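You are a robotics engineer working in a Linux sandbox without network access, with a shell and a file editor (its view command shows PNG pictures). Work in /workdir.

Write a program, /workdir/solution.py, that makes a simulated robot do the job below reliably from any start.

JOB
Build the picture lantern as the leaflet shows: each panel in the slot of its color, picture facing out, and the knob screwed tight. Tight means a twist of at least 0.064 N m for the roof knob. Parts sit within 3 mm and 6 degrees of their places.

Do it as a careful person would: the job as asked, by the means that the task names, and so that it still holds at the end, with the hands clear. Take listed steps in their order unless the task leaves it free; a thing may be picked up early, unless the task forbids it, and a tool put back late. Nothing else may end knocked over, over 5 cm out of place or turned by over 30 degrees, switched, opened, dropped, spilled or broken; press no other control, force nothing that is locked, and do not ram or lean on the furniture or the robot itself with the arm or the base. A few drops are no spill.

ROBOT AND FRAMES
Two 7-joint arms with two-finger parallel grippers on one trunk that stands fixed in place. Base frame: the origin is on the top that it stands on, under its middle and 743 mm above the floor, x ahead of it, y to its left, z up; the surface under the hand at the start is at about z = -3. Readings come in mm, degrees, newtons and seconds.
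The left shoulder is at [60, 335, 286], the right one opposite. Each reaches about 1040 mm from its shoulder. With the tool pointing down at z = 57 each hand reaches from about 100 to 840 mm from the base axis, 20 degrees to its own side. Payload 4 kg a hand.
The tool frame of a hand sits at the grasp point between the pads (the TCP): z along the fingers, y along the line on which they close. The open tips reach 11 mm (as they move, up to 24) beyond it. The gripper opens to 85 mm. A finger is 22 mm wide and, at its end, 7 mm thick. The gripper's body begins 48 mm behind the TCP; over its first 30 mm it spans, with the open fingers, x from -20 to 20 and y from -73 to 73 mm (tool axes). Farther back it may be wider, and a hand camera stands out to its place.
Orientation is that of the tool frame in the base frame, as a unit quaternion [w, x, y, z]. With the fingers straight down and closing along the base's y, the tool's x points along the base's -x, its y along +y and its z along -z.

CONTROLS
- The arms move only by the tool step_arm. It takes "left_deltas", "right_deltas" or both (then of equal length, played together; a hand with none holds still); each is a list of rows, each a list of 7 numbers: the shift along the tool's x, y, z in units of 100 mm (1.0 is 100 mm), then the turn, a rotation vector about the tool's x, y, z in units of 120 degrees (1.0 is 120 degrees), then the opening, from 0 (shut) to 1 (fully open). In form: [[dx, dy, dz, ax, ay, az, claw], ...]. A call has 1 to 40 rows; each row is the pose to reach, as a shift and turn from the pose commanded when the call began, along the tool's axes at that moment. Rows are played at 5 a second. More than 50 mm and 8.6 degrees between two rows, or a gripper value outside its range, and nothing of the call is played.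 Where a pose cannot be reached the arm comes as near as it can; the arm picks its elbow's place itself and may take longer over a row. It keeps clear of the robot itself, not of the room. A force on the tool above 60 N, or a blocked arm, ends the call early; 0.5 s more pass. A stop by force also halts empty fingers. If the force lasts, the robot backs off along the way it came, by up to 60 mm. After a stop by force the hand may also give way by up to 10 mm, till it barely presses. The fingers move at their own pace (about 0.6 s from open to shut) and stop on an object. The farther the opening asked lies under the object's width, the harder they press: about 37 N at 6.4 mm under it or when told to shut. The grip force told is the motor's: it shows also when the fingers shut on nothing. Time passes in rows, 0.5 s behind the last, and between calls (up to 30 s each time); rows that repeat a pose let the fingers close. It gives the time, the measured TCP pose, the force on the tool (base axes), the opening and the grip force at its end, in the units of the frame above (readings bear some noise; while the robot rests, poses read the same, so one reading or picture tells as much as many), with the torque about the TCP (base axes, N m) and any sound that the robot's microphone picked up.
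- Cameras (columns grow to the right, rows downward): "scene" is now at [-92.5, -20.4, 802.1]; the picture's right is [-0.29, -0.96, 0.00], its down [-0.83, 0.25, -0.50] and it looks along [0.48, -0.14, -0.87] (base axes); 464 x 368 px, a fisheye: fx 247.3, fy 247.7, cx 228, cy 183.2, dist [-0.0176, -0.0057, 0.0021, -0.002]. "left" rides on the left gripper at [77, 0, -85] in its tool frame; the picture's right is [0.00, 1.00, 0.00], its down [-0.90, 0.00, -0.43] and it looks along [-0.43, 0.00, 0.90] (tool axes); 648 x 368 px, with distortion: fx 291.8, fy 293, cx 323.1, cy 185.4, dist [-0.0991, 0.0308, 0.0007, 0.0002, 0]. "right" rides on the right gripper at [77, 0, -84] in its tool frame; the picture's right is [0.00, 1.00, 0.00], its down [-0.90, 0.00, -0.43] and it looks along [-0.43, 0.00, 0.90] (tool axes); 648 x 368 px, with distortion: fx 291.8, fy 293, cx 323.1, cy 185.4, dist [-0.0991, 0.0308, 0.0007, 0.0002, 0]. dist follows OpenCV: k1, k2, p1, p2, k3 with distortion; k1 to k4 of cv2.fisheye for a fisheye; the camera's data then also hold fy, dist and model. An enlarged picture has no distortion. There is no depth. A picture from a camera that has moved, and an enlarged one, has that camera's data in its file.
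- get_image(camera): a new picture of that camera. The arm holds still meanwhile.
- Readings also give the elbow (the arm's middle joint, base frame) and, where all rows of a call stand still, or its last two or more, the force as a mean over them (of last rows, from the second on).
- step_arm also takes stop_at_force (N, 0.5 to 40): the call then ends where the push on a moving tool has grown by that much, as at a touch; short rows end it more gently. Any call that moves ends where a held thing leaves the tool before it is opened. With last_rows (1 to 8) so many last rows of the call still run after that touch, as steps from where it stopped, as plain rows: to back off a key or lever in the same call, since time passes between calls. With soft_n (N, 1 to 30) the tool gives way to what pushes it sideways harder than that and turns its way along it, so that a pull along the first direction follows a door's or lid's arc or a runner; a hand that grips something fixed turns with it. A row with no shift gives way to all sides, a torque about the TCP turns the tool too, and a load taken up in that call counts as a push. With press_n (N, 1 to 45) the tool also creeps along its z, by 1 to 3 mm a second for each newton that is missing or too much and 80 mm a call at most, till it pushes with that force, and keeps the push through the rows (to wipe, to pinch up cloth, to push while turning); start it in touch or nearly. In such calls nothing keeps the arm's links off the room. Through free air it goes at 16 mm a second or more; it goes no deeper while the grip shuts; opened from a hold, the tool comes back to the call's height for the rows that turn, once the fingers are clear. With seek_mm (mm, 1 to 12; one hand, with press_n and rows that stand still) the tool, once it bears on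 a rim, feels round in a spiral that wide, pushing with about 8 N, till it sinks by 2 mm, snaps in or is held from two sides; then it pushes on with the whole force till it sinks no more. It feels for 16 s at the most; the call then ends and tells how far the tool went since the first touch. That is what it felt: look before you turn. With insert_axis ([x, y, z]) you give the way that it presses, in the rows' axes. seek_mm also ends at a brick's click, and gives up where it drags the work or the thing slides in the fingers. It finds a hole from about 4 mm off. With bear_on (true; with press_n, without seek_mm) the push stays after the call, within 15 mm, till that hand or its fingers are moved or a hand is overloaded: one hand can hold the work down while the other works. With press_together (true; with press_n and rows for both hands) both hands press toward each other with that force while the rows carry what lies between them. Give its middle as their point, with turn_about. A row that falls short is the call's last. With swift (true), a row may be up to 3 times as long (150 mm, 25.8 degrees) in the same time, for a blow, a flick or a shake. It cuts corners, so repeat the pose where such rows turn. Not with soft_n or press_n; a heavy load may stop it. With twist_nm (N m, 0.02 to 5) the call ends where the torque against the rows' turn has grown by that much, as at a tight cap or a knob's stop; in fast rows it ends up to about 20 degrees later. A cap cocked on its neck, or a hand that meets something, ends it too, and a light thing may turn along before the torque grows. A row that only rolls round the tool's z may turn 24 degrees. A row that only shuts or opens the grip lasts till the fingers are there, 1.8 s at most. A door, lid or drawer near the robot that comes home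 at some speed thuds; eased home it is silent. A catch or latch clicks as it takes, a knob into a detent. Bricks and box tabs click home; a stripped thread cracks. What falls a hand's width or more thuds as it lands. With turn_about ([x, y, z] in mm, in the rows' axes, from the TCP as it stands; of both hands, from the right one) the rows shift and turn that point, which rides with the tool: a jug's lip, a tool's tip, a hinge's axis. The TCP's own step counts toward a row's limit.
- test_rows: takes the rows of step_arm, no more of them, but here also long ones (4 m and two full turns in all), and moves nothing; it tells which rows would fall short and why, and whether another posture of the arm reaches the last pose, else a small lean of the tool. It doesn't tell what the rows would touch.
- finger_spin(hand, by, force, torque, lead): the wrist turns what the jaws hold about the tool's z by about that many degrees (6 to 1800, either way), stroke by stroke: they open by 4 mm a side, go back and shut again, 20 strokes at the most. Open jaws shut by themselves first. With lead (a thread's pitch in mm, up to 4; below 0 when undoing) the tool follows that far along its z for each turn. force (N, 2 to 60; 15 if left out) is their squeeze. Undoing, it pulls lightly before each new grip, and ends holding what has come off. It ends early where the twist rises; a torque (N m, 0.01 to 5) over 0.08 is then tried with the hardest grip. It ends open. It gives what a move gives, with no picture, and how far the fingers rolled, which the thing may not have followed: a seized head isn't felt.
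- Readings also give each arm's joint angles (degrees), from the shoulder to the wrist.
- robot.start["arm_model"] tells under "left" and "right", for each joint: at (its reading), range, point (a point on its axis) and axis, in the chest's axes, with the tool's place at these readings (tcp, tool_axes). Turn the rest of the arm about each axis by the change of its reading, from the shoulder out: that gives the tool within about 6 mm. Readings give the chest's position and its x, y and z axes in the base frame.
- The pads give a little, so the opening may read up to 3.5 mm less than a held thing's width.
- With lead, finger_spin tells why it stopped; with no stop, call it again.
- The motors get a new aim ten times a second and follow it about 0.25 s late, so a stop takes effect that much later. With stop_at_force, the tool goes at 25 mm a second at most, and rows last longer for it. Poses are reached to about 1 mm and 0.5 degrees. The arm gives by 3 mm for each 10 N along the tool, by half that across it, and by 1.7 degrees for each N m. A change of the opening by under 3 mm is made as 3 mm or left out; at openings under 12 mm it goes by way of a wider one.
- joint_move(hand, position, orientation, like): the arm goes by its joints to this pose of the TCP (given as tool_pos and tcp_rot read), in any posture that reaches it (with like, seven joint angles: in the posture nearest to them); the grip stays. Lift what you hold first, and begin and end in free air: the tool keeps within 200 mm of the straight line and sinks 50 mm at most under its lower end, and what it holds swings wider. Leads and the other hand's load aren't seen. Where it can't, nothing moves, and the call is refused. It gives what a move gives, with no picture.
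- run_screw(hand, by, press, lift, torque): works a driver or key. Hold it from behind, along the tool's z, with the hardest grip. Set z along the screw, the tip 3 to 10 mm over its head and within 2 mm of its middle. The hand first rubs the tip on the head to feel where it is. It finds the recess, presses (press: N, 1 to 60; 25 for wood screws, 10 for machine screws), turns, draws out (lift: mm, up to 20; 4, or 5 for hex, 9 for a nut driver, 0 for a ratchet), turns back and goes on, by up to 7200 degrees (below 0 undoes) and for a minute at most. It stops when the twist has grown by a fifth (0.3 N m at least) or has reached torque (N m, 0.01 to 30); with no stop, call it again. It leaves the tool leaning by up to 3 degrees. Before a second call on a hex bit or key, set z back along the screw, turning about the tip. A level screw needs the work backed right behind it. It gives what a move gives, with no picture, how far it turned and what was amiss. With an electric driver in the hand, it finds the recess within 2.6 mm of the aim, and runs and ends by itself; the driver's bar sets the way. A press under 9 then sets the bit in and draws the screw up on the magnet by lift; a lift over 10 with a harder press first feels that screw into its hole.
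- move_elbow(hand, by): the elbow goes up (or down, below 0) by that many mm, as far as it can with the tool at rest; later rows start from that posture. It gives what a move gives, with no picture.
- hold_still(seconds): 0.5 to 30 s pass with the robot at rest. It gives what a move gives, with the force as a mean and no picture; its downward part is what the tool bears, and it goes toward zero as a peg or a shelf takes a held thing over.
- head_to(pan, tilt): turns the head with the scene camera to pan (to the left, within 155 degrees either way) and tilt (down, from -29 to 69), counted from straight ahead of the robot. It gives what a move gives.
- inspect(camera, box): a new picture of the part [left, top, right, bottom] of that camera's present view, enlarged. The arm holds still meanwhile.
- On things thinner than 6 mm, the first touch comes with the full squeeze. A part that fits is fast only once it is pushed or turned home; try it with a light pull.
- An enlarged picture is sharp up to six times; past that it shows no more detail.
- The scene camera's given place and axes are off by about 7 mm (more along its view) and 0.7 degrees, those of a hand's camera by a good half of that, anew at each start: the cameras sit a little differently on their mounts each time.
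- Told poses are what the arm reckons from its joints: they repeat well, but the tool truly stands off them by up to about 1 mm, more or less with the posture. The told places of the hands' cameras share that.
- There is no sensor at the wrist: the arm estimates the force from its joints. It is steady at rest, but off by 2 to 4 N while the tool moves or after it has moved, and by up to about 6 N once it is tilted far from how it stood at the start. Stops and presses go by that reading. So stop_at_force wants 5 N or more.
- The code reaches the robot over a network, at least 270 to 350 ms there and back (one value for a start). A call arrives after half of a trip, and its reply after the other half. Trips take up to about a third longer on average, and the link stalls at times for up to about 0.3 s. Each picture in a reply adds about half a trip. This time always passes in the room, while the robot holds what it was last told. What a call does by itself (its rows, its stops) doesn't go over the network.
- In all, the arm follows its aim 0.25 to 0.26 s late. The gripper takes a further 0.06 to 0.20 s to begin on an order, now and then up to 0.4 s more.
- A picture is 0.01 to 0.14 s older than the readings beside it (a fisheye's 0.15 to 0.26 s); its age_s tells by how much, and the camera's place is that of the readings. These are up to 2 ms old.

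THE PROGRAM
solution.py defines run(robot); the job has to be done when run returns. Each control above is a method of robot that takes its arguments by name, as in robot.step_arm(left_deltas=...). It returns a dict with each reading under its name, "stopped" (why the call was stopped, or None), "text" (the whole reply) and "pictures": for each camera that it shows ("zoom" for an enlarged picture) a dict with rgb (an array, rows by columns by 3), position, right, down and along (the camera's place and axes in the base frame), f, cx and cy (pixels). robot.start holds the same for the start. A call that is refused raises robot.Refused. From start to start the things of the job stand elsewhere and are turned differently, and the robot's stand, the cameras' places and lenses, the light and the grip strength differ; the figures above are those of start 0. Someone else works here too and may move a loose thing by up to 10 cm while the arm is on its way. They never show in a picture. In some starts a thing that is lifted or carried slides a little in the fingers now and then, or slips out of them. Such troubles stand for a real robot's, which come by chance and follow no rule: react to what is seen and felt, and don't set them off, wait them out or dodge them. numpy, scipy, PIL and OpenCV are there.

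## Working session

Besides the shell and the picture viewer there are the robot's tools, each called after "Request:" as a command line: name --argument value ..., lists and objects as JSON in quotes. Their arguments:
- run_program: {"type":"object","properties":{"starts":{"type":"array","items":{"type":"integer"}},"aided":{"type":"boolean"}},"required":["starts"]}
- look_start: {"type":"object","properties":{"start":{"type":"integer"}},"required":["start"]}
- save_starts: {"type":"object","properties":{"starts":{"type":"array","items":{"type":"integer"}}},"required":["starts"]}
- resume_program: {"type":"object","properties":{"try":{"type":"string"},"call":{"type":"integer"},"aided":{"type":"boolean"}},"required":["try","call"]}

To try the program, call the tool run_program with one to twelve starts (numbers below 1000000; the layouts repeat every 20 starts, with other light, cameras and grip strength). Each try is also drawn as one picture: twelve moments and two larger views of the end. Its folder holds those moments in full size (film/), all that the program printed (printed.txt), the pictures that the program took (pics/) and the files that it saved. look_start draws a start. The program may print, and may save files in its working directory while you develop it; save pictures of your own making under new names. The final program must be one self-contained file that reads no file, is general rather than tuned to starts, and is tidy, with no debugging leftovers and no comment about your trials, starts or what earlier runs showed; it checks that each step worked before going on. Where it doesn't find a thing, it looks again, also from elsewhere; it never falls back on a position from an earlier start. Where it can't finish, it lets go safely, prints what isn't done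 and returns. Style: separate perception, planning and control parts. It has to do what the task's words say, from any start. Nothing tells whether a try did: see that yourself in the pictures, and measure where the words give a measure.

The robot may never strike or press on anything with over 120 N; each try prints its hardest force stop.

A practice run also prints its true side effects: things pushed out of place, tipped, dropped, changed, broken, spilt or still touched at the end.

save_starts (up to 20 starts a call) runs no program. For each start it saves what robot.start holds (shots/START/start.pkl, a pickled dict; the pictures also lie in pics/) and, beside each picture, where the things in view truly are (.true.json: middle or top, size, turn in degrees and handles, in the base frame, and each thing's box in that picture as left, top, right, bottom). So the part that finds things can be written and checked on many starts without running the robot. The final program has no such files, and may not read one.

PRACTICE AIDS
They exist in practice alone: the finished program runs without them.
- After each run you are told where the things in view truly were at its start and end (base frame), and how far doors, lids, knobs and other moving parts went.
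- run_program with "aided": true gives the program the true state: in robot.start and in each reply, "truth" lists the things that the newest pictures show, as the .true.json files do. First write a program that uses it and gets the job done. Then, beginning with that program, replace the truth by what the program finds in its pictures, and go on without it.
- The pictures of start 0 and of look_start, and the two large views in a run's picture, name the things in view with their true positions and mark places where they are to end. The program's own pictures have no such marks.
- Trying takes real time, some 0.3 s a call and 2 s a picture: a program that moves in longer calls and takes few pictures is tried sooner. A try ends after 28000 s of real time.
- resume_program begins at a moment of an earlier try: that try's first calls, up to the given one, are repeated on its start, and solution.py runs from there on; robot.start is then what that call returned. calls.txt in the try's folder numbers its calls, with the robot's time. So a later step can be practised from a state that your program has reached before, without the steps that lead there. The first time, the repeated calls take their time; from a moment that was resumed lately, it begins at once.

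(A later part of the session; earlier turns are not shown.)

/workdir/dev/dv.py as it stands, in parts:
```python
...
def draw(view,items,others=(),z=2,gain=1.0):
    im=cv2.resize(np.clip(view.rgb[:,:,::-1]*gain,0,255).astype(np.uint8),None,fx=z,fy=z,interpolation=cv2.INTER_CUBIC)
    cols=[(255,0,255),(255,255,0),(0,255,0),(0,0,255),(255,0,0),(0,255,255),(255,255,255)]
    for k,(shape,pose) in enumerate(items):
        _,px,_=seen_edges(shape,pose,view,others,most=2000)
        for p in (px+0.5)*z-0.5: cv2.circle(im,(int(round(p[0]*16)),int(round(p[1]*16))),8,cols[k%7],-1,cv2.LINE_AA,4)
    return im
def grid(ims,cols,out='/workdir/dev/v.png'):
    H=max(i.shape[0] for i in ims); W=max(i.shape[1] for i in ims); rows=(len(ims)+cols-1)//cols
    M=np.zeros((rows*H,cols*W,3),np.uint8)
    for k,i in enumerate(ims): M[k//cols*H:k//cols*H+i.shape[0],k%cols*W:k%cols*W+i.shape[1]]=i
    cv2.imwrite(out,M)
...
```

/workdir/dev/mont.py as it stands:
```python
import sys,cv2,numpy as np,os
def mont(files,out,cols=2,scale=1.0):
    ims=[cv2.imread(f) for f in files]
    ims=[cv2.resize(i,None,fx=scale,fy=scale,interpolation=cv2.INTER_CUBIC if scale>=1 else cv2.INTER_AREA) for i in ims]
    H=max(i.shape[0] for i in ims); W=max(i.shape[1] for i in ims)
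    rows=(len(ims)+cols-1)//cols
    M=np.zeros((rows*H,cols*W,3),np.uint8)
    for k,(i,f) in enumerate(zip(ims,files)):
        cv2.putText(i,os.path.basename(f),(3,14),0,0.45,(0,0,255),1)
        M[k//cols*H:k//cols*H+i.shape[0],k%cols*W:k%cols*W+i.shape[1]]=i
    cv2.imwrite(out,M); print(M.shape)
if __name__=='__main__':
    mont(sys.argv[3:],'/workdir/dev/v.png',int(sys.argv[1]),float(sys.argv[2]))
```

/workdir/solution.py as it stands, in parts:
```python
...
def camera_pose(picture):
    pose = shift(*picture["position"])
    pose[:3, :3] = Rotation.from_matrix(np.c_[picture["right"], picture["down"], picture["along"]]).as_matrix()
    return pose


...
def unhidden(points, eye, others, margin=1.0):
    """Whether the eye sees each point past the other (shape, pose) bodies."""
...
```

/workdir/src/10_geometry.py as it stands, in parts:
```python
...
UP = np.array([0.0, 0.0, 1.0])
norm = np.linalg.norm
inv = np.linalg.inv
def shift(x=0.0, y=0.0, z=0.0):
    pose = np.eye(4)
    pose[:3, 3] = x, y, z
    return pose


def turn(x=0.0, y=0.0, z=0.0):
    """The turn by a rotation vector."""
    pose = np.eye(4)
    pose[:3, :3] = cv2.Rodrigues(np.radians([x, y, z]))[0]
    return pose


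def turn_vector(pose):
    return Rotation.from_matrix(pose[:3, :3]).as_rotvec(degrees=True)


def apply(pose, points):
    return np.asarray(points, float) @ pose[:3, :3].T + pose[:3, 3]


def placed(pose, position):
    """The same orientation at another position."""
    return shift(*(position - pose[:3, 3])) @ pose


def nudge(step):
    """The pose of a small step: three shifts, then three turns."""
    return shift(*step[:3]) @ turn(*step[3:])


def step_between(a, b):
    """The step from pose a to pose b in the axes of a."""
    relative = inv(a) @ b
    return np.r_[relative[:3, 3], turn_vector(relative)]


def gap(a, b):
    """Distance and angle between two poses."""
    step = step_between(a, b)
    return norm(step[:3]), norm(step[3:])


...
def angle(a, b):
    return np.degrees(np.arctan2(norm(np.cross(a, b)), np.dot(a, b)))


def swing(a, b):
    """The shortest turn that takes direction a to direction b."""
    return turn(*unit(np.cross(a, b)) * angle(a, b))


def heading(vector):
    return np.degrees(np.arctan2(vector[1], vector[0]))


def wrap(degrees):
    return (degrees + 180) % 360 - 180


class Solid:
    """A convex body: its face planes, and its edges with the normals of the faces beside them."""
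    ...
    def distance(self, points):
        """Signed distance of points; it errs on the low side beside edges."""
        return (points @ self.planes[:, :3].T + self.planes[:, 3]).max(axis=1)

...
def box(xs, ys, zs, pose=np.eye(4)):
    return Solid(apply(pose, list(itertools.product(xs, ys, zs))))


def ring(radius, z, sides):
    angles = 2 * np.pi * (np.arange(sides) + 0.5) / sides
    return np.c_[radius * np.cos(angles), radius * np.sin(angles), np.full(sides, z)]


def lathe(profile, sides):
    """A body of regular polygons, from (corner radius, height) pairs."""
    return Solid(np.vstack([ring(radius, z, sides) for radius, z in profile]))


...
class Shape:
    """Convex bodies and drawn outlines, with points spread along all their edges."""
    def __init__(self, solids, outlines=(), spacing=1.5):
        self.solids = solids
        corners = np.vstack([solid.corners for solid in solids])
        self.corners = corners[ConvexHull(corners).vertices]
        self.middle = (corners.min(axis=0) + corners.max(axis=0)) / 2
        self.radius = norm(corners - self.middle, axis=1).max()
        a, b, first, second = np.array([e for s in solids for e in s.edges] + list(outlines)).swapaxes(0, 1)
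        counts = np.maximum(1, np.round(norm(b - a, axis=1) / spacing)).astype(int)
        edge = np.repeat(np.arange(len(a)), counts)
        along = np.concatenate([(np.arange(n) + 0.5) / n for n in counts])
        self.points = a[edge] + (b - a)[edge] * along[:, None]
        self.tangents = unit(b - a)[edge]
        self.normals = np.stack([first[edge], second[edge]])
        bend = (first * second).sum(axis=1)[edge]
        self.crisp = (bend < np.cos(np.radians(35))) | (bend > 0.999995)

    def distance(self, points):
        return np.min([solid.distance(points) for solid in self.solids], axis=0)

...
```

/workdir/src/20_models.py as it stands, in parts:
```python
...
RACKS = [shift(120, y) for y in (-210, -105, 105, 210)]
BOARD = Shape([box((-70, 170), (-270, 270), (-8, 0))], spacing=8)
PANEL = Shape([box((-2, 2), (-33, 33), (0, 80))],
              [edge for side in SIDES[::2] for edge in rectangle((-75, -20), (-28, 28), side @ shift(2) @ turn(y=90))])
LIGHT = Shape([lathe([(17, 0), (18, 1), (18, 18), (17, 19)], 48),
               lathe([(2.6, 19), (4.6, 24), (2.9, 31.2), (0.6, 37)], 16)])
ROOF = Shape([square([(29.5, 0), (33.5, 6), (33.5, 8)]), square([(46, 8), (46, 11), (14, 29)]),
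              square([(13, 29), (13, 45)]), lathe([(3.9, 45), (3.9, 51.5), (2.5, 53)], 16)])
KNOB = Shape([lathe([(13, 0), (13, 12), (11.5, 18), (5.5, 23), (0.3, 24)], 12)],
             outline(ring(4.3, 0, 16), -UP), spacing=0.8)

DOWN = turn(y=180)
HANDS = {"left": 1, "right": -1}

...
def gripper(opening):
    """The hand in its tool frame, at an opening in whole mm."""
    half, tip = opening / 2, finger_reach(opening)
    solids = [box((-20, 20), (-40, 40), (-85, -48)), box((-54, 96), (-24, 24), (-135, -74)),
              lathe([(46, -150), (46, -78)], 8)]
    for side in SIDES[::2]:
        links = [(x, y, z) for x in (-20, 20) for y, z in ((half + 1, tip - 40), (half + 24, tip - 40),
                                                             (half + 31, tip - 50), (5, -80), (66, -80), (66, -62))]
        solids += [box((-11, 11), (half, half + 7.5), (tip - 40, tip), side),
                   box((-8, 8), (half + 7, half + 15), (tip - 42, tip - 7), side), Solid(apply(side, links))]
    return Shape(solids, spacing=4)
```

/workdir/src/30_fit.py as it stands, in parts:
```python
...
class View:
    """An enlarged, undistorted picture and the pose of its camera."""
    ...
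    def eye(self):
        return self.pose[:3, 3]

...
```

View /workdir/start0/pics/000_scene.png

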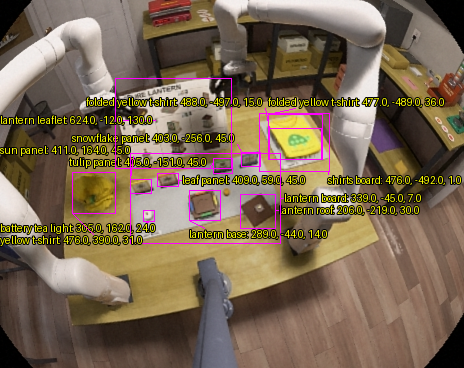

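```bash
cd /workdir && P=runs/007_start2/pics; python dev/mont.py 4 1 $P/012_zoom.png $P/013_zoom.png $P/014_zoom.png $P/015_zoom.png $P/016_zoom.png $P/017_zoom.png $P/018_zoom.png && cp dev/v.png dev/v2.png; python dev/mont.py 3 1 $P/022_zoom.png $P/025_zoom.png $P/035_zoom.png $P/036_zoom.png $P/037_zoom.png $P/038_zoom.png $P/039_zoom.png $P/040_zoom.png $P/041_zoom.png $P/063_zoom.png $P/074_zoom.png $P/076_zoom.png
```

```text
(928, 1856, 3)
(1488, 1944, 3)
```

View /workdir/dev/v2.png

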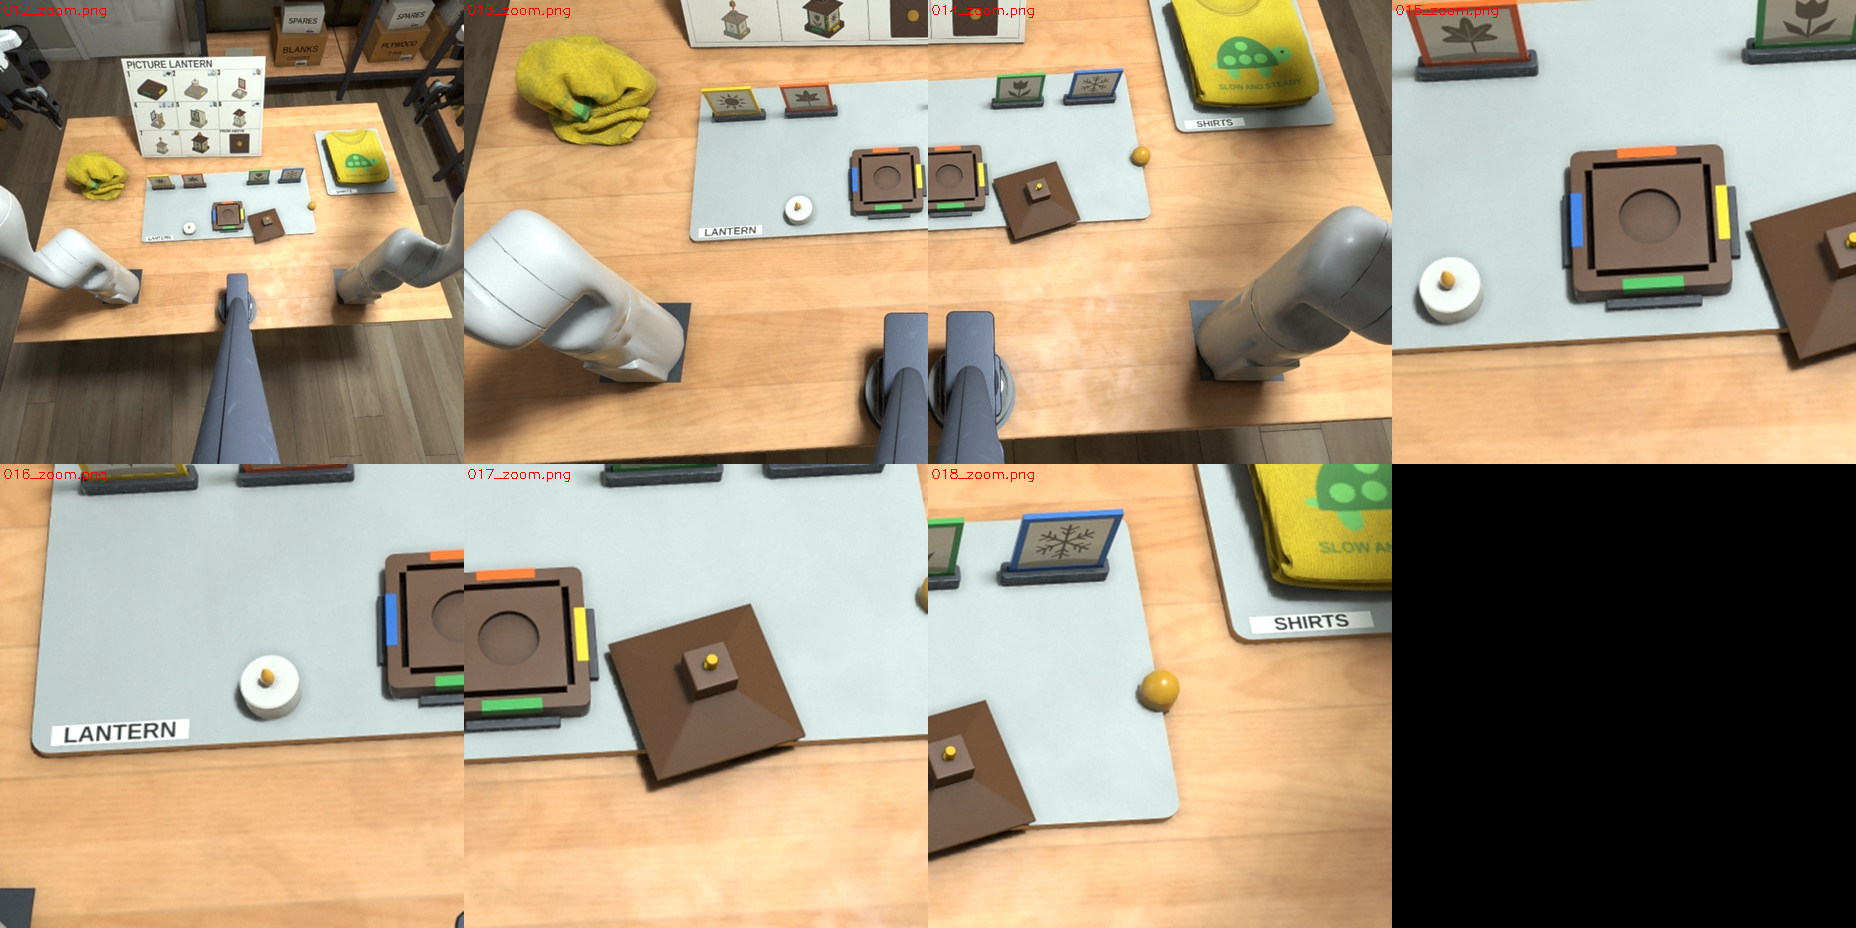

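View /workdir/dev/v.png

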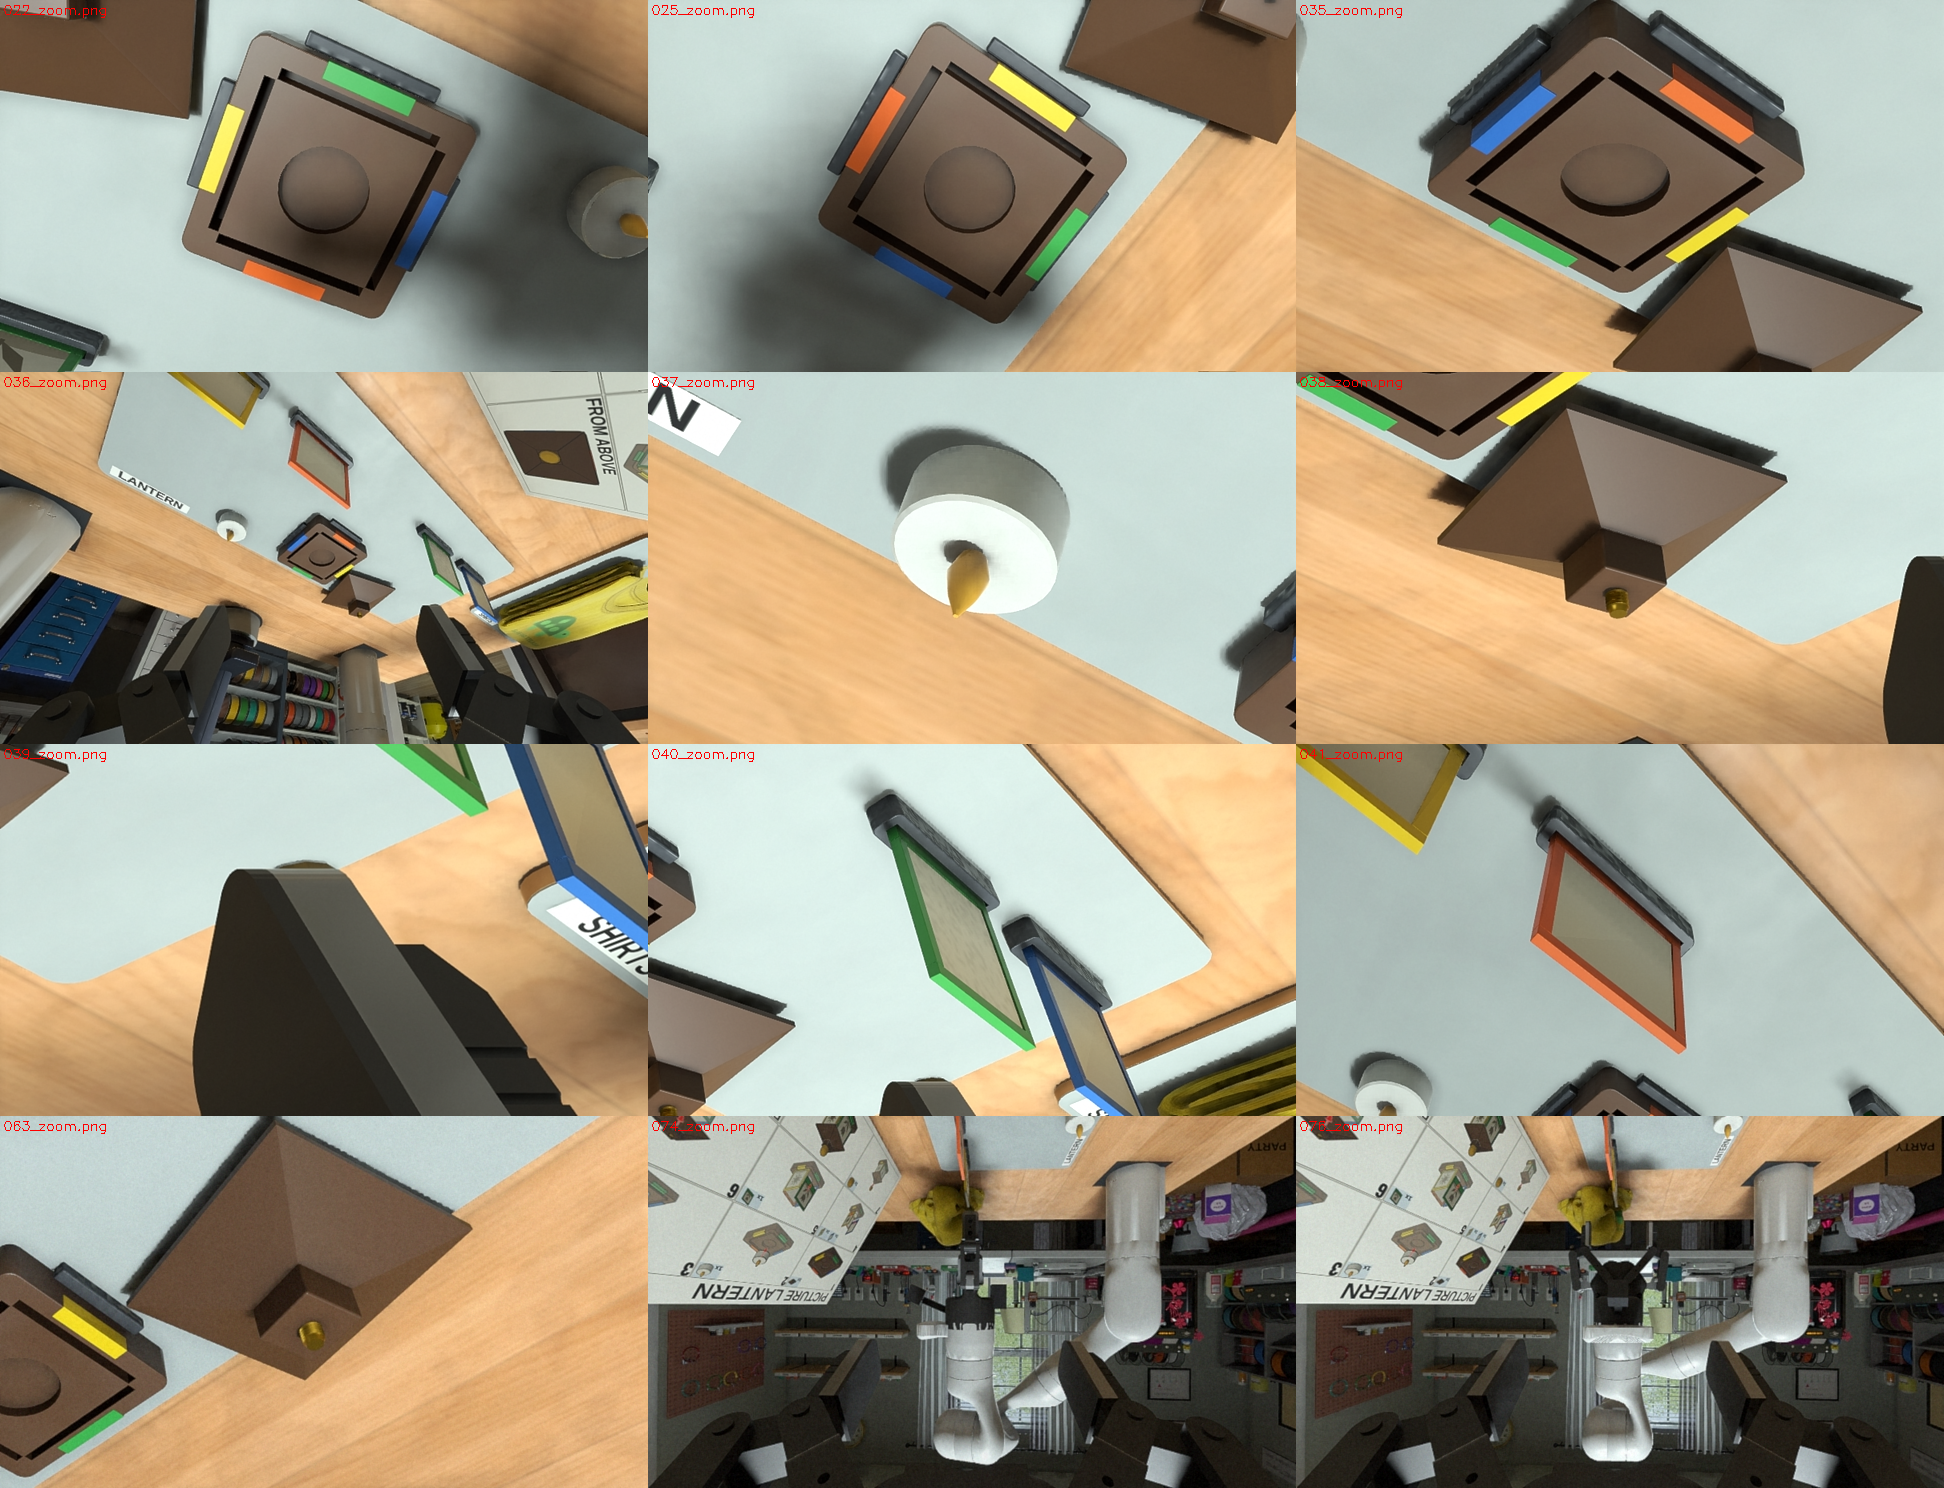

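```bash
cd /workdir && python - <<'E'
import pickle,numpy as np
d=pickle.load(open('runs/007_start2/survey.pkl','rb'))
for c in ('scene','left'):
    print({k:v for k,v in d['start']['pictures'][c].items() if k!='rgb'})
print({k:v for k,v in d['log'][8]['pic'].items() if k!='rgb'})
print(d['start']['arm_model']['left'])
E
cat > dev/t1.py <<'E'
from dv import *
d=pickle.load(open('/workdir/runs/007_start2/survey.pkl','rb'))
ims=[]
for i in (30,31):
    l=d['log'][i]; v=View(l['pic'])
    lf=Shape([box((618-96,618+96),(126-210,126+210),(-1,265))],spacing=6)
    im=draw(v,[(gripper(85),l['tools']['left']),(lf,np.eye(4))],z=3,gain=1.6); ims.append(im[::-1,::-1][100:1100,300:1944])
grid(ims,1)
E
cd dev && python t1.py
```

```text
{'position': array([-104.6,   20. ,  792.3]), 'right': array([ 0.3397, -0.9405,  0.    ]), 'down': array([-0.8766, -0.3167, -0.3624]), 'along': array([ 0.3408,  0.1231, -0.932 ]), 'f': 247.3, 'cx': 228.0, 'cy': 183.2, 'fy': 247.7, 'dist': array([-0.0176, -0.0057,  0.0021, -0.002 ]), 'model': 'fisheye', 'age_s': 0.211}
{'position': array([326. , 221.3, 421.8]), 'right': array([-6.e-04,  1.e+00, -8.e-04]), 'down': array([9.028e-01, 9.000e-04, 4.300e-01]), 'along': array([ 4.300e-01, -4.000e-04, -9.028e-01]), 'f': 291.8, 'cx': 323.1, 'cy': 185.4, 'fy': 293.0, 'dist': array([-0.0991,  0.0308,  0.0007,  0.0002,  0.    ]), 'model': 'radial', 'age_s': 0.033}
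{'position': array([327.3, -34.6, 259.6]), 'right': array([-0.8048, -0.5936,  0.0017]), 'down': array([-0.5355,  0.7272,  0.4294]), 'along': array([-0.256 ,  0.3446, -0.9032]), 'f': 606.4, 'cx': 325.3, 'cy': 268.7, 'age_s': 0.031}
{'at': [-36.4, 18.89, -72.32, 91.96, 18.18, 82.52, 142.51], 'range': [[-175.0, 175.0], [-126.0, 126.0], [-175.0, 175.0], [2.0, 145.0], [-175.0, 175.0], [-117.0, 117.0], [-175.0, 175.0]], 'point': [[60.0, 330.0, -128.3], [56.8, 334.3, 0.0], [107.9, 379.9, 199.1], [159.2, 415.3, 400.1], [319.8, 284.8, 374.8], [403.1, 220.8, 361.0], [403.0, 220.8, 193.5]], 'axis': [[0.0, 0.0, -1.0], [-0.5934, 0.8049, 0.0], [0.2606, 0.1921, 0.9461], [0.5454, 0.7794, -0.3085], [0.7873, -0.6026, -0.1306], [0.6079, 0.794, 0.0008], [0.0001, 0.0009, -1.0]], 'slides': [False, False, False, False, False, False, False], 'tcp': [403.1, 220.9, 51.5], 'tool_axes': [[-1.0, -0.0009, -0.0001], [-0.0009, 1.0, 0.0009], [0.0001, 0.0009, -1.0]]}
```

View /workdir/dev/v.png

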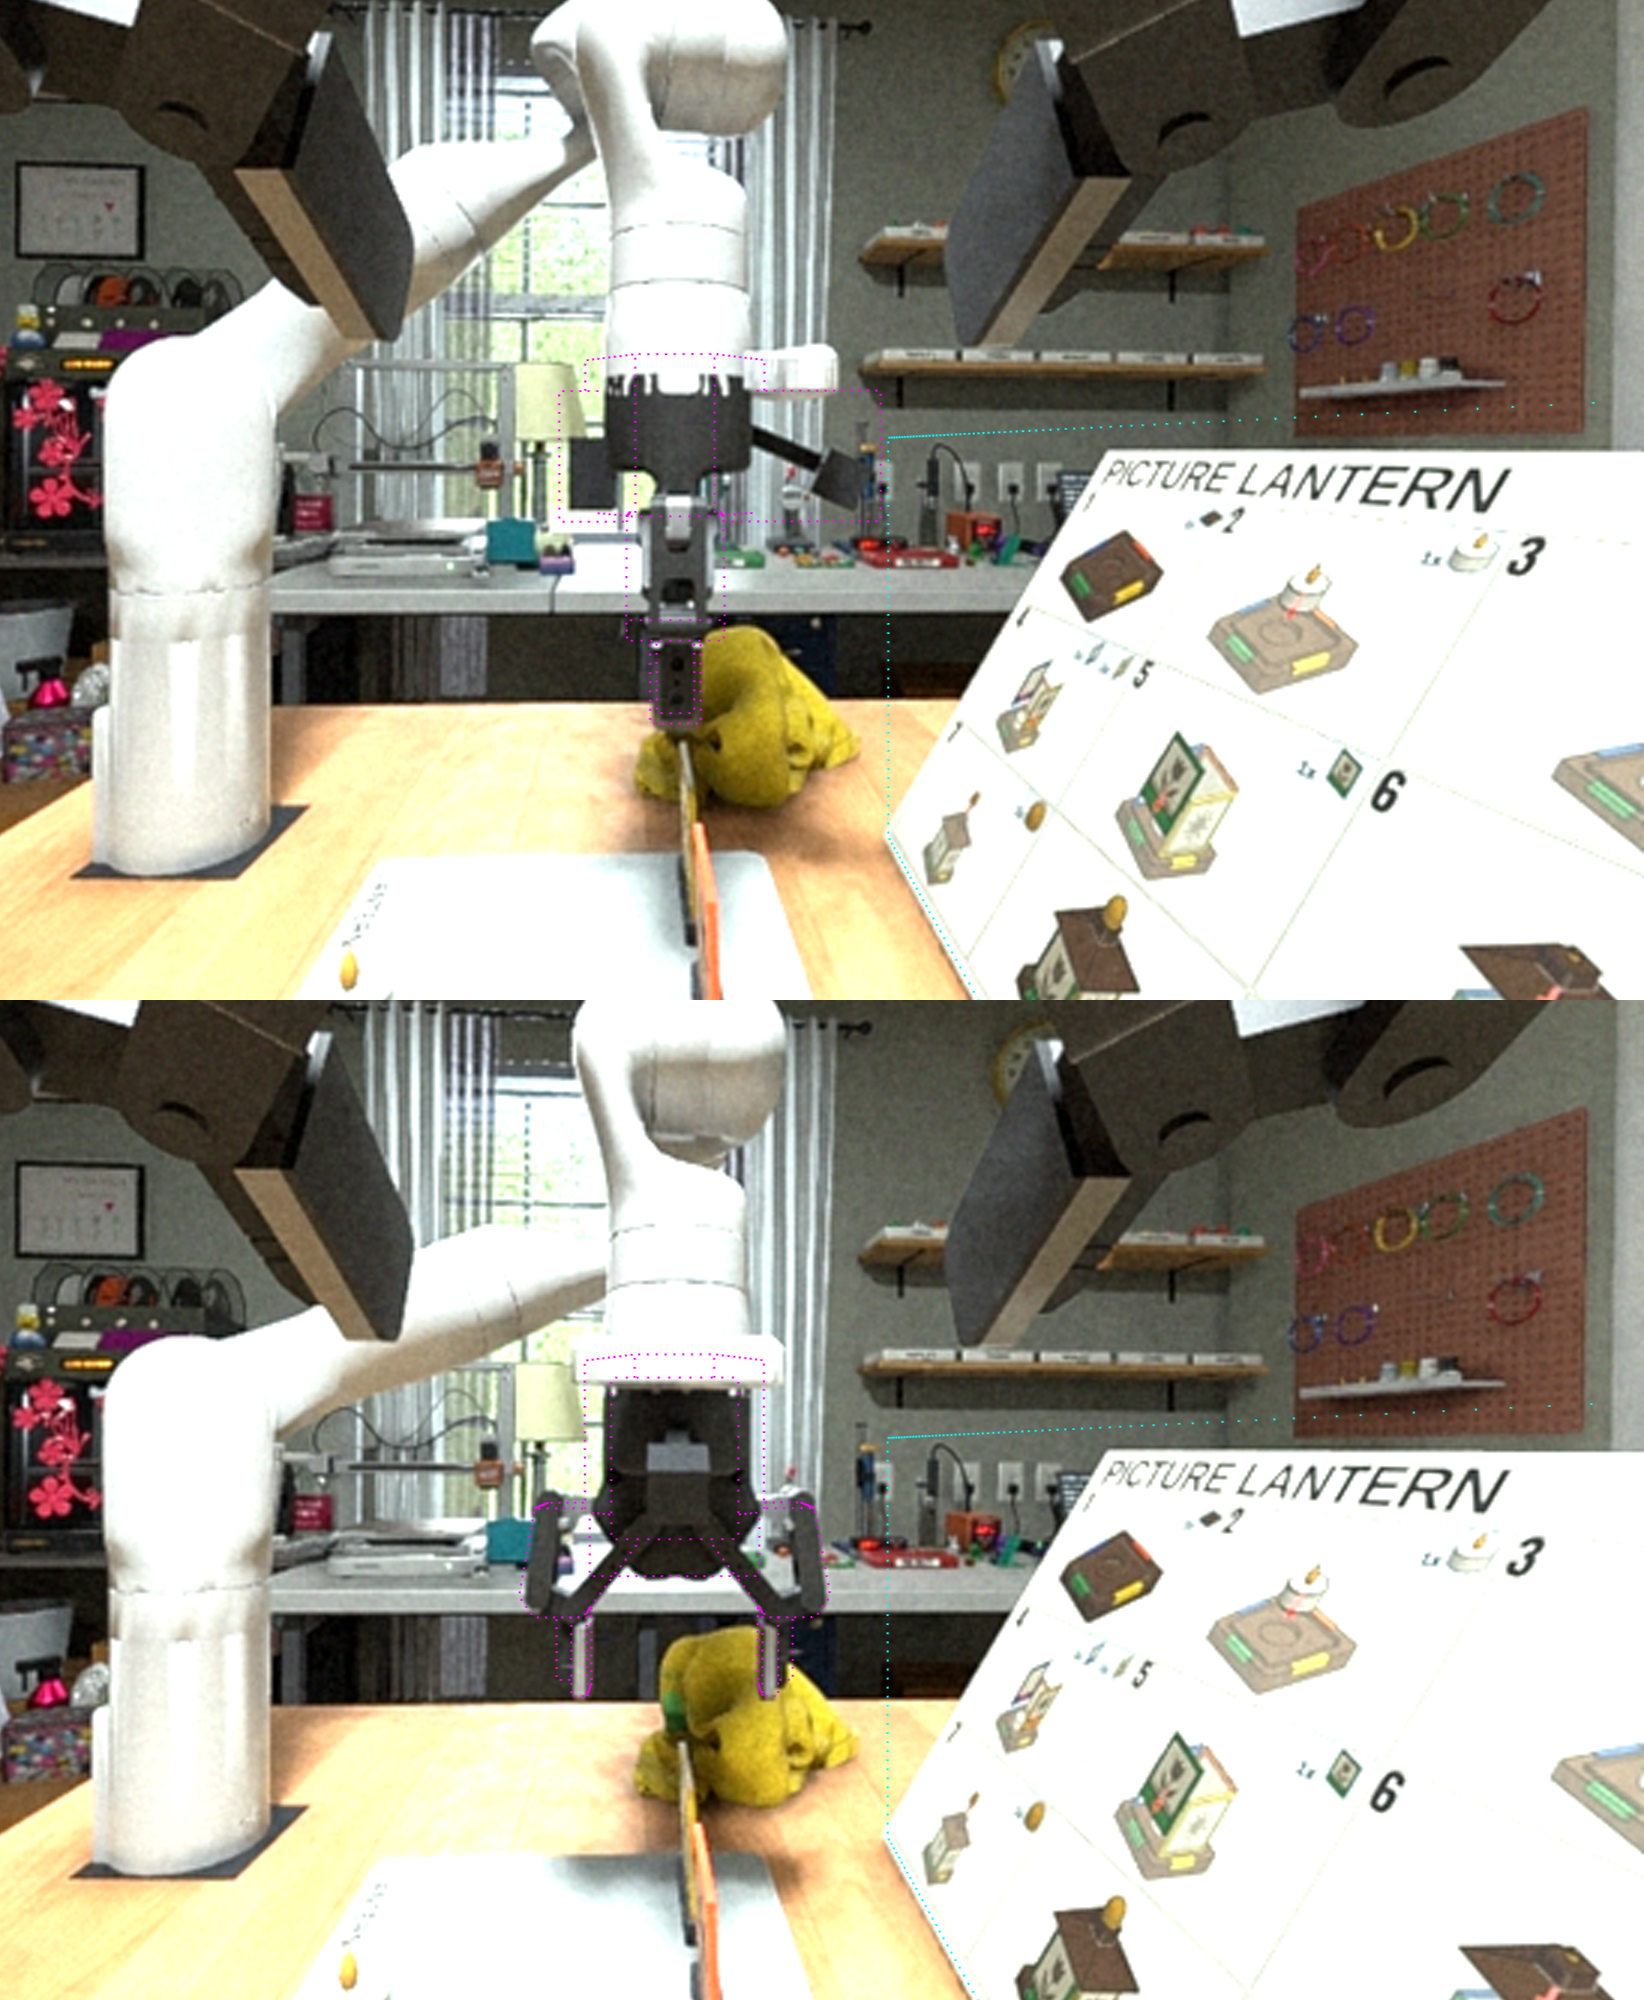

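```bash
cd /workdir && python - <<'E'
import re
s=open('src/10_geometry.py').read()
s=s.replace('''        self.normals = np.stack([first[edge], second[edge]])
''','''        self.normals = np.stack([first[edge], second[edge]])
        self.probes = np.vstack([corners, self.points[:: max(1, round(4 / spacing))]])
''')
s+='''

def clearance(shape, pose, bodies, enough=30.0):
    """The least distance from a shape to the (shape, pose) bodies, as far as it is under enough."""
    least = enough
    for other, place in bodies:
        relative = inv(place) @ pose
        if other.distance(apply(relative, [shape.middle]))[0] < shape.radius + least:
            least = min(least, other.distance(apply(relative, shape.probes)).min(),
                        shape.distance(apply(inv(relative), other.probes)).min())
    return least
'''
open('src/10_geometry.py','w').write(s)
s=open('src/20_models.py').read()
s=s.replace('''box((-54, 96), (-24, 24), (-135, -74)),
              lathe([(46, -150), (46, -78)], 8)]''','''box((-52, 92), (-22, 22), (-130, -76)),
              box((0, 76), (-46, 46), (-153, -127)), lathe([(42, -78), (42, -200), (52, -350)], 8)]''')
s=s.replace('''DOWN = turn(y=180)
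''','''TABLE = Shape([box((-700, 700), (-900, 900), (-60, -8))], spacing=200)
# Room that is left to whatever stands behind and beside the board.
VERGE = Shape([Solid([(x, y, z) for y in (-450, 450) for x, z in ((176, -8), (335, 272), (700, 272), (700, -8))]),
               box((50, 400), (305, 700), (-8, 115)), box((40, 400), (-700, -300), (-8, 55))], spacing=60)

STAND = Shape([lathe([(54, -10), (54, 70)], 12), box((-115, 82), (-24, 24), (65, 118)),
               Solid(np.vstack([ring(24, 110, 8), ring(24, 700, 8) - [110, 0, 0]]))]
              + [Solid(np.vstack([ring(62, z, 12) + [60, y, 0] for z in (-10, 340)])) for y in (-332, 332)], spacing=12)
DOWN = turn(y=180)
''')
open('src/20_models.py','w').write(s)
E
cat > src/60_reach.py <<'E'


# ======================================================================================
# Planning: reach, routes and viewpoints
# ======================================================================================

def lean(tool):
    """The tool's angle from pointing straight down."""
    return angle(tool[:3, 2], -UP)


class ArmModel:
    """Closed-form kinematics of an arm that keeps its elbow up."""

    def __init__(self, start, side):
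        model = start["arm_model"][side]
        joints = np.array(model["point"])
        self.mirror = HANDS[side]
        self.shoulder = joints[1] + start["chest position"]
        self.upper, self.fore = norm(joints[3] - joints[1]), norm(joints[5] - joints[3])
        self.hand = norm(model["tcp"] - joints[5])
        self.parked = shift(*self.shoulder + [300, 115 * self.mirror, 45]) @ turn(z=180) @ DOWN

    def wrist(self, tool):
        """The wrist's place, from the shoulder."""
        return tool[:3, 3] - self.hand * tool[:3, 2] - self.shoulder

    def posture(self, tool):
        """The seven joint angles."""
        wrist = self.wrist(tool)
        span = np.clip(norm(wrist), self.upper - self.fore + 1, self.upper + self.fore - 1)
        bend = np.degrees(np.arccos((span**2 - self.upper**2 - self.fore**2) / (2 * self.upper * self.fore)))
        rise = np.degrees(np.arccos((span**2 + self.upper**2 - self.fore**2) / (2 * self.upper * span)))
        bearing, pitch = heading(wrist), angle(wrist, UP) - rise
        hand = turn(y=-pitch - bend) @ turn(z=-bearing) @ tool
        swivel = wrap(2 * heading(hand[:3, 2])) / 2
        flex = angle(hand[:3, 2], UP) * np.sign(hand[0, 2])
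        roll = heading(-(turn(y=-flex) @ turn(z=-swivel) @ hand)[:3, 0])
        return np.array([-self.mirror * bearing, pitch, 0, bend, self.mirror * swivel, flex, self.mirror * roll])

    def strain(self, tool):
        """A cost that grows towards the joints' limits and is infinite out of reach."""
        bearing, _, _, bend, swivel, flex, roll = self.posture(tool)
        twist = wrap(swivel + roll)
        roll = twist - swivel * min(1, abs(flex) / 30)
        room = np.array([(143.5 - bend) / 6, (bend - 18) / 25, (112 - abs(flex)) / 20, (120 - abs(bearing)) / 20,
                         (165 - max(abs(roll), abs(twist))) / 50])
        return np.inf if room.min() < 0 else (np.maximum(0, 1 - room) ** 2).sum() + 0.2 * (twist / 180) ** 2

    def arc(self, start, end):
        """Poses from start to end; the wrist swings round the shoulder and rolls the way that it is free to."""
        def describe(tool):
            wrist, tilt = self.wrist(tool), swing(-UP, tool[:3, 2])
            roll = wrap(heading((tilt.T @ tool)[:3, 0]) - heading(wrist))
            return [norm(wrist[:2]), heading(wrist), tool[2, 3], roll, *turn_vector(tilt)]

        def poses(count):
            for radius, bearing, height, roll, *tilt in np.linspace(describe(start), describe(end), count):
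                tool = turn(*tilt) @ turn(z=bearing + roll + 180) @ DOWN
                x, y, _ = self.shoulder + radius * turn(z=bearing)[:3, 0] + self.hand * tool[:3, 2]
                yield shift(x, y, height) @ tool

        steps = np.array([gap(a, b) for a, b in itertools.pairwise(poses(9))])
        return list(poses(int(8 * (steps / [38, 7.5]).max()) + 2))


def plan_route(model, start, end, moving, bodies, floor):
    """Up, across at the lowest clear height above the floor, and down. moving: bodies in the tool's frame."""
    def room(path):
        return min(clearance(shape, tool @ pose, bodies, 18.0) for tool in path for shape, pose in moving)

    routes = []
    for height in max(start[2, 3], end[2, 3], floor) + np.arange(0, 180, 20):
        path = model.arc(*(placed(tool, np.r_[tool[:2, 3], height]) for tool in (start, end)))
        routes.append((room(path), path + [end]))
        if routes[-1][0] > 14:
            break
    least, path = max(routes, key=lambda route: route[0])
    if least < 3:
        raise Trouble("the hand has no clear way")
    return path


def plan_viewpoint(model, mount, points, bodies, azimuth, elevation, distance):
    """A clear tool pose whose camera sees the points from about that side, or None."""
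    options = []
    for offset in range(-180, 180, 15):
        camera = shift(*points.mean(axis=0)) @ turn(z=azimuth + offset - 90) @ turn(x=90 + elevation) @ shift(z=-distance)
        tool = camera @ inv(mount)
        hidden = 1 - unhidden(points, camera[:3, 3], bodies).mean()
        options.append((model.strain(tool) + (offset / 70) ** 2 + 6 * hidden, tool))
    for cost, tool in sorted(options, key=lambda option: option[0]):
        if np.isfinite(cost) and clearance(gripper(85), tool, bodies) > 22:
            return tool
    return None
E
cat > src/70_control.py <<'E'


# ======================================================================================
# Control
# ======================================================================================

class Trouble(Exception):
    """A step did not work."""


class Arm:
    """Moves one hand and keeps its latest reading."""

    def __init__(self, robot, side):
        self.robot, self.side, self.reading = robot, side, robot.start
        self.model = ArmModel(robot.start, side)
        self.camera = Camera(robot, side, robot.start["pictures"][side], lambda: self.tool)
        self.opening = 85.0

    @property
    def tool(self):
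        pose = shift(*self.reading[f"{self.side}_tool_pos"])
        pose[:3, :3] = Rotation.from_quat(np.roll(self.reading[f"{self.side}_tcp_rot"], -1)).as_matrix()
        return pose

    @property
    def width(self):
        return self.reading[f"{self.side}_gripper_width"]

    @property
    def body(self):
        return gripper(round(self.width)), self.tool

    def follow(self, poses, pace=45.0, **options):
        """Goes through the poses, at most pace mm a row. Returns why it stopped early, or None."""
        path = [self.tool]
        for start, end in itertools.pairwise([self.tool, *poses]):
            step = step_between(start, end)
            count = int(max(norm(step[:3]) / pace, norm(step[3:]) / 8)) + 1
            path += [start @ nudge(step * (k + 1) / count) for k in range(count)]
        for first in range(0, len(path) - 1, 40):
            steps = np.array([step_between(path[first], pose) for pose in path[first + 1:first + 41]])
            rows = np.c_[steps[:, :3] / 100, steps[:, 3:] / 120, np.full(len(steps), self.opening / 85)]
            self.reading = self.robot.step_arm(**{f"{self.side}_deltas": rows.tolist()}, **options)
            if self.reading["stopped"]:
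                return self.reading["stopped"]
        return None

    def move(self, poses, **options):
        """Goes through the poses in free air and checks that it got there."""
        stopped = self.follow(poses, **options)
        if stopped:
            raise Trouble(f"the {self.side} hand was stopped: {stopped}")
        if max(gap(self.tool, poses[-1])) > 2:
            self.follow(poses[-1:], **options)
        if max(gap(self.tool, poses[-1])) > 4:
            raise Trouble(f"the {self.side} hand fell short")

    def travel(self, target, bodies, floor, load=()):
        """Goes over the bodies to the target; load holds what is carried, in the tool's frame."""
        moving = [(gripper(round(max(self.width, self.opening))), np.eye(4)), *load]
        self.move(plan_route(self.model, self.tool, target, moving, bodies, floor))

    def set_opening(self, opening):
        self.opening = float(np.clip(opening, 0, 85))
        self.follow([self.tool] * 2)
E
cat > src/50_camera.py <<'E'


class Camera:
    """Takes enlarged pictures of places; carrier() gives the pose of what the camera rides on."""

    def __init__(self, robot, name, picture, carrier=lambda: np.eye(4)):
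        self.robot, self.name, self.lens, self.carrier = robot, name, picture, carrier
        self.mount = inv(carrier()) @ camera_pose(picture)
        self.correction = np.eye(4)

    @property
    def pose(self):
        return self.carrier() @ self.mount @ self.correction

    def raw_pixels(self, local):
        lens, zero = self.lens, np.zeros(3)
        matrix = np.array([[lens["f"], 0, lens["cx"]], [0, lens.get("fy", lens["f"]), lens["cy"]], [0, 0, 1.0]])
        project = cv2.fisheye.projectPoints if lens.get("model") == "fisheye" else cv2.projectPoints
        return project(local[None], zero, zero, matrix, np.array(lens.get("dist", [0] * 4), float))[0].reshape(-1, 2)

    def look(self, point, radius):
        """A view of what lies within the radius of a point, or None if the point is out of sight."""
        local = apply(inv(self.pose), point)
        size = np.array(self.lens["rgb"].shape[1::-1])
        if local[2] < 0.6 * norm(local[:2]):
            return None
        centre, *rim = self.raw_pixels(np.vstack([local, local + ring(radius, 0, 16)]))
        if (centre < 8).any() or (centre > size - 8).any():
            return None
        half = np.maximum(np.abs(rim - centre).max(axis=0), size / 12)
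        box = np.r_[np.maximum(centre - half, 0), np.minimum(centre + half, size)].round().astype(int)
        return View(self.robot.inspect(camera=self.name, box=box.tolist())["pictures"]["zoom"], self.correction)
E
cat > dev/survey.py <<'E'
import pickle,time
def run(robot):
    st=robot.start; T={t['name']:t for t in st['truth']}; log=[]
    arms={h:Arm(robot,h) for h in HANDS}
    class Spy:
        def inspect(s,**k):
            o=robot.inspect(**k); log.append(dict(cam=k['camera'],tag=tag[0],pic=o['pictures']['zoom'],truth=o['truth'],box=k['box'],tools={h:arms[h].tool for h in HANDS}))
            for t in o['truth']: T[t['name']]=t
            log[-1]['T']=dict(T)
            return o
    tag=['']; spy=Spy()
    for a in arms.values(): a.camera.robot=spy
    def look(c,P,r,t): tag[0]=t; return c.look(np.array(P,float),r)
    def go(a,tgt,bodies,floor):
        t0=time.time()
        try: a.travel(tgt,bodies,floor)
        except Trouble as e: print('TROUBLE',e)
        print(a.side,tgt[:3,3].round(),'lean',round(lean(tgt)),'err',np.round(gap(a.tool,tgt),1),'strain',round(a.model.strain(tgt),2),a.model.posture(tgt).round(),a.reading[a.side+'_joint angles'],round(time.time()-t0,1))
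    for a in arms.values(): go(a,a.model.parked,[],330)
    robot.head_to(pan=0,tilt=66); o=robot.get_image(camera='scene'); sc=Camera(spy,'scene',o['pictures']['scene'])
    for t in o['truth']: T[t['name']]=t
    for y in (230,-230): look(sc,[230,y,0],270,'tile')
    B=shift(*np.array(T['lantern base']['centre'])-[0,0,9])@turn(z=T['lantern base']['yaw']+90)
    look(sc,apply(B,[50,0,0]),300,'board')
    look(sc,apply(B,[0,0,18]),100,'lantern base')
    loose=['battery tea light','lantern roof','roof knob']
    for n in loose:
        if n in T: look(sc,T[n]['centre'],100,n)
    for y in (160,-160): look(sc,apply(B,[120,y,40]),100,'racks')
    def bodies(but=None):
        return [(STAND,np.eye(4)),(TABLE,B),(BOARD,B),(VERGE,B)]+[(PANEL,B@r) for r in RACKS]+[(s,shift(*T[n]['centre']-s.middle)) for n,s in zip(loose,(LIGHT,ROOF,KNOB)) if n in T and n!=but]
    fl=B[2,3]+180
    for h,a in arms.items():
        s=HANDS[h]; az=heading(B[:3,3]-a.model.shoulder); pts=apply(B,ring(45,18,8))
        def view(pts,az,el,d,but=None):
            t=plan_viewpoint(a.model,a.camera.mount,pts,bodies(but),az,el,d)
            if t is None: print('no viewpoint'); return False
            go(a,t,bodies(),fl); return True
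        for da,el in ((-90,88),(-80,42),(0,65),(80,42),(90,88)):
            if view(pts,az+da*s,el,280): look(a.camera,pts.mean(0),70,'cal')
        for n in loose:
            if n in T and min(arms.values(),key=lambda q:q.model.strain(shift(*T[n]['centre'])@turn(z=180+heading(T[n]['centre']-q.model.shoulder))@DOWN)+norm(T[n]['centre']-q.model.shoulder)/1000) is a:
                for da,el,d in ((-50,45,320),(50,45,320),(0,65,230)):
                    c=np.array(T[n]['centre'])
                    if view(c+ring(12,0,8),heading(c-a.model.shoulder)+da,el,d,n): look(a.camera,c,75 if 'lantern' in n else 40,n)
        for n in ['tulip panel','sun panel','leaf panel','snowflake panel']:
            c=np.array(T[n]['centre'])
            if apply(inv(B),c)[1]*s>0:
                if view(c+ring(12,60,8),heading(c-a.model.shoulder)+(-90*s if n[0]=='s' else 40*s),45,320): look(a.camera,c,60,n)
        go(a,a.model.parked,bodies(),fl)
    pickle.dump(dict(log=log,mounts={h:a.camera.mount for h,a in arms.items()},start={k:v for k,v in st.items()}),open('survey.pkl','wb'))
E
cat src/*.py dev/survey.py > solution.py; python --version; cd dev; python -c "
from dv import *
st=pickle.load(open('/workdir/shots/2/start.pkl','rb'))
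a=Arm(type('R',(),{'start':st})(),'left'); print(a.model.posture(a.tool), a.model.parked)
B=shift(282,28,7); bd=[(STAND,np.eye(4)),(TABLE,B),(BOARD,B),(VERGE,B)]+[(PANEL,B@r) for r in RACKS]
t=time.time(); v=plan_viewpoint(a.model,a.camera.mount,apply(B,ring(45,18,8)),bd,-140,42,280); print(time.time()-t, v)
t=time.time(); r=plan_route(a.model,a.tool,v,[(gripper(85),np.eye(4))],bd,180); print(time.time()-t,len(r),len(gripper(85).probes))
print(a.camera.raw_pixels(np.array([[10.,20,100],[0,0,100]])))
"
```

```text
Python 3.13.15
[ 18.2    7.51   0.    92.78   0.11  79.75 161.66] [[  1.   -0.   -0.  356.7]
 [ -0.   -1.    0.  449.2]
 [ -0.    0.   -1.  330.7]
 [  0.    0.    0.    1. ]]
0.020837068557739258 [[ -0.71  -0.64   0.29 201.93]
 [ -0.59   0.76   0.25 -39.56]
 [ -0.38   0.    -0.92 163.74]
 [  0.     0.     0.     1.  ]]
0.0045680999755859375 13 1952
[[352.15 243.74]
 [323.1  185.4 ]]
```

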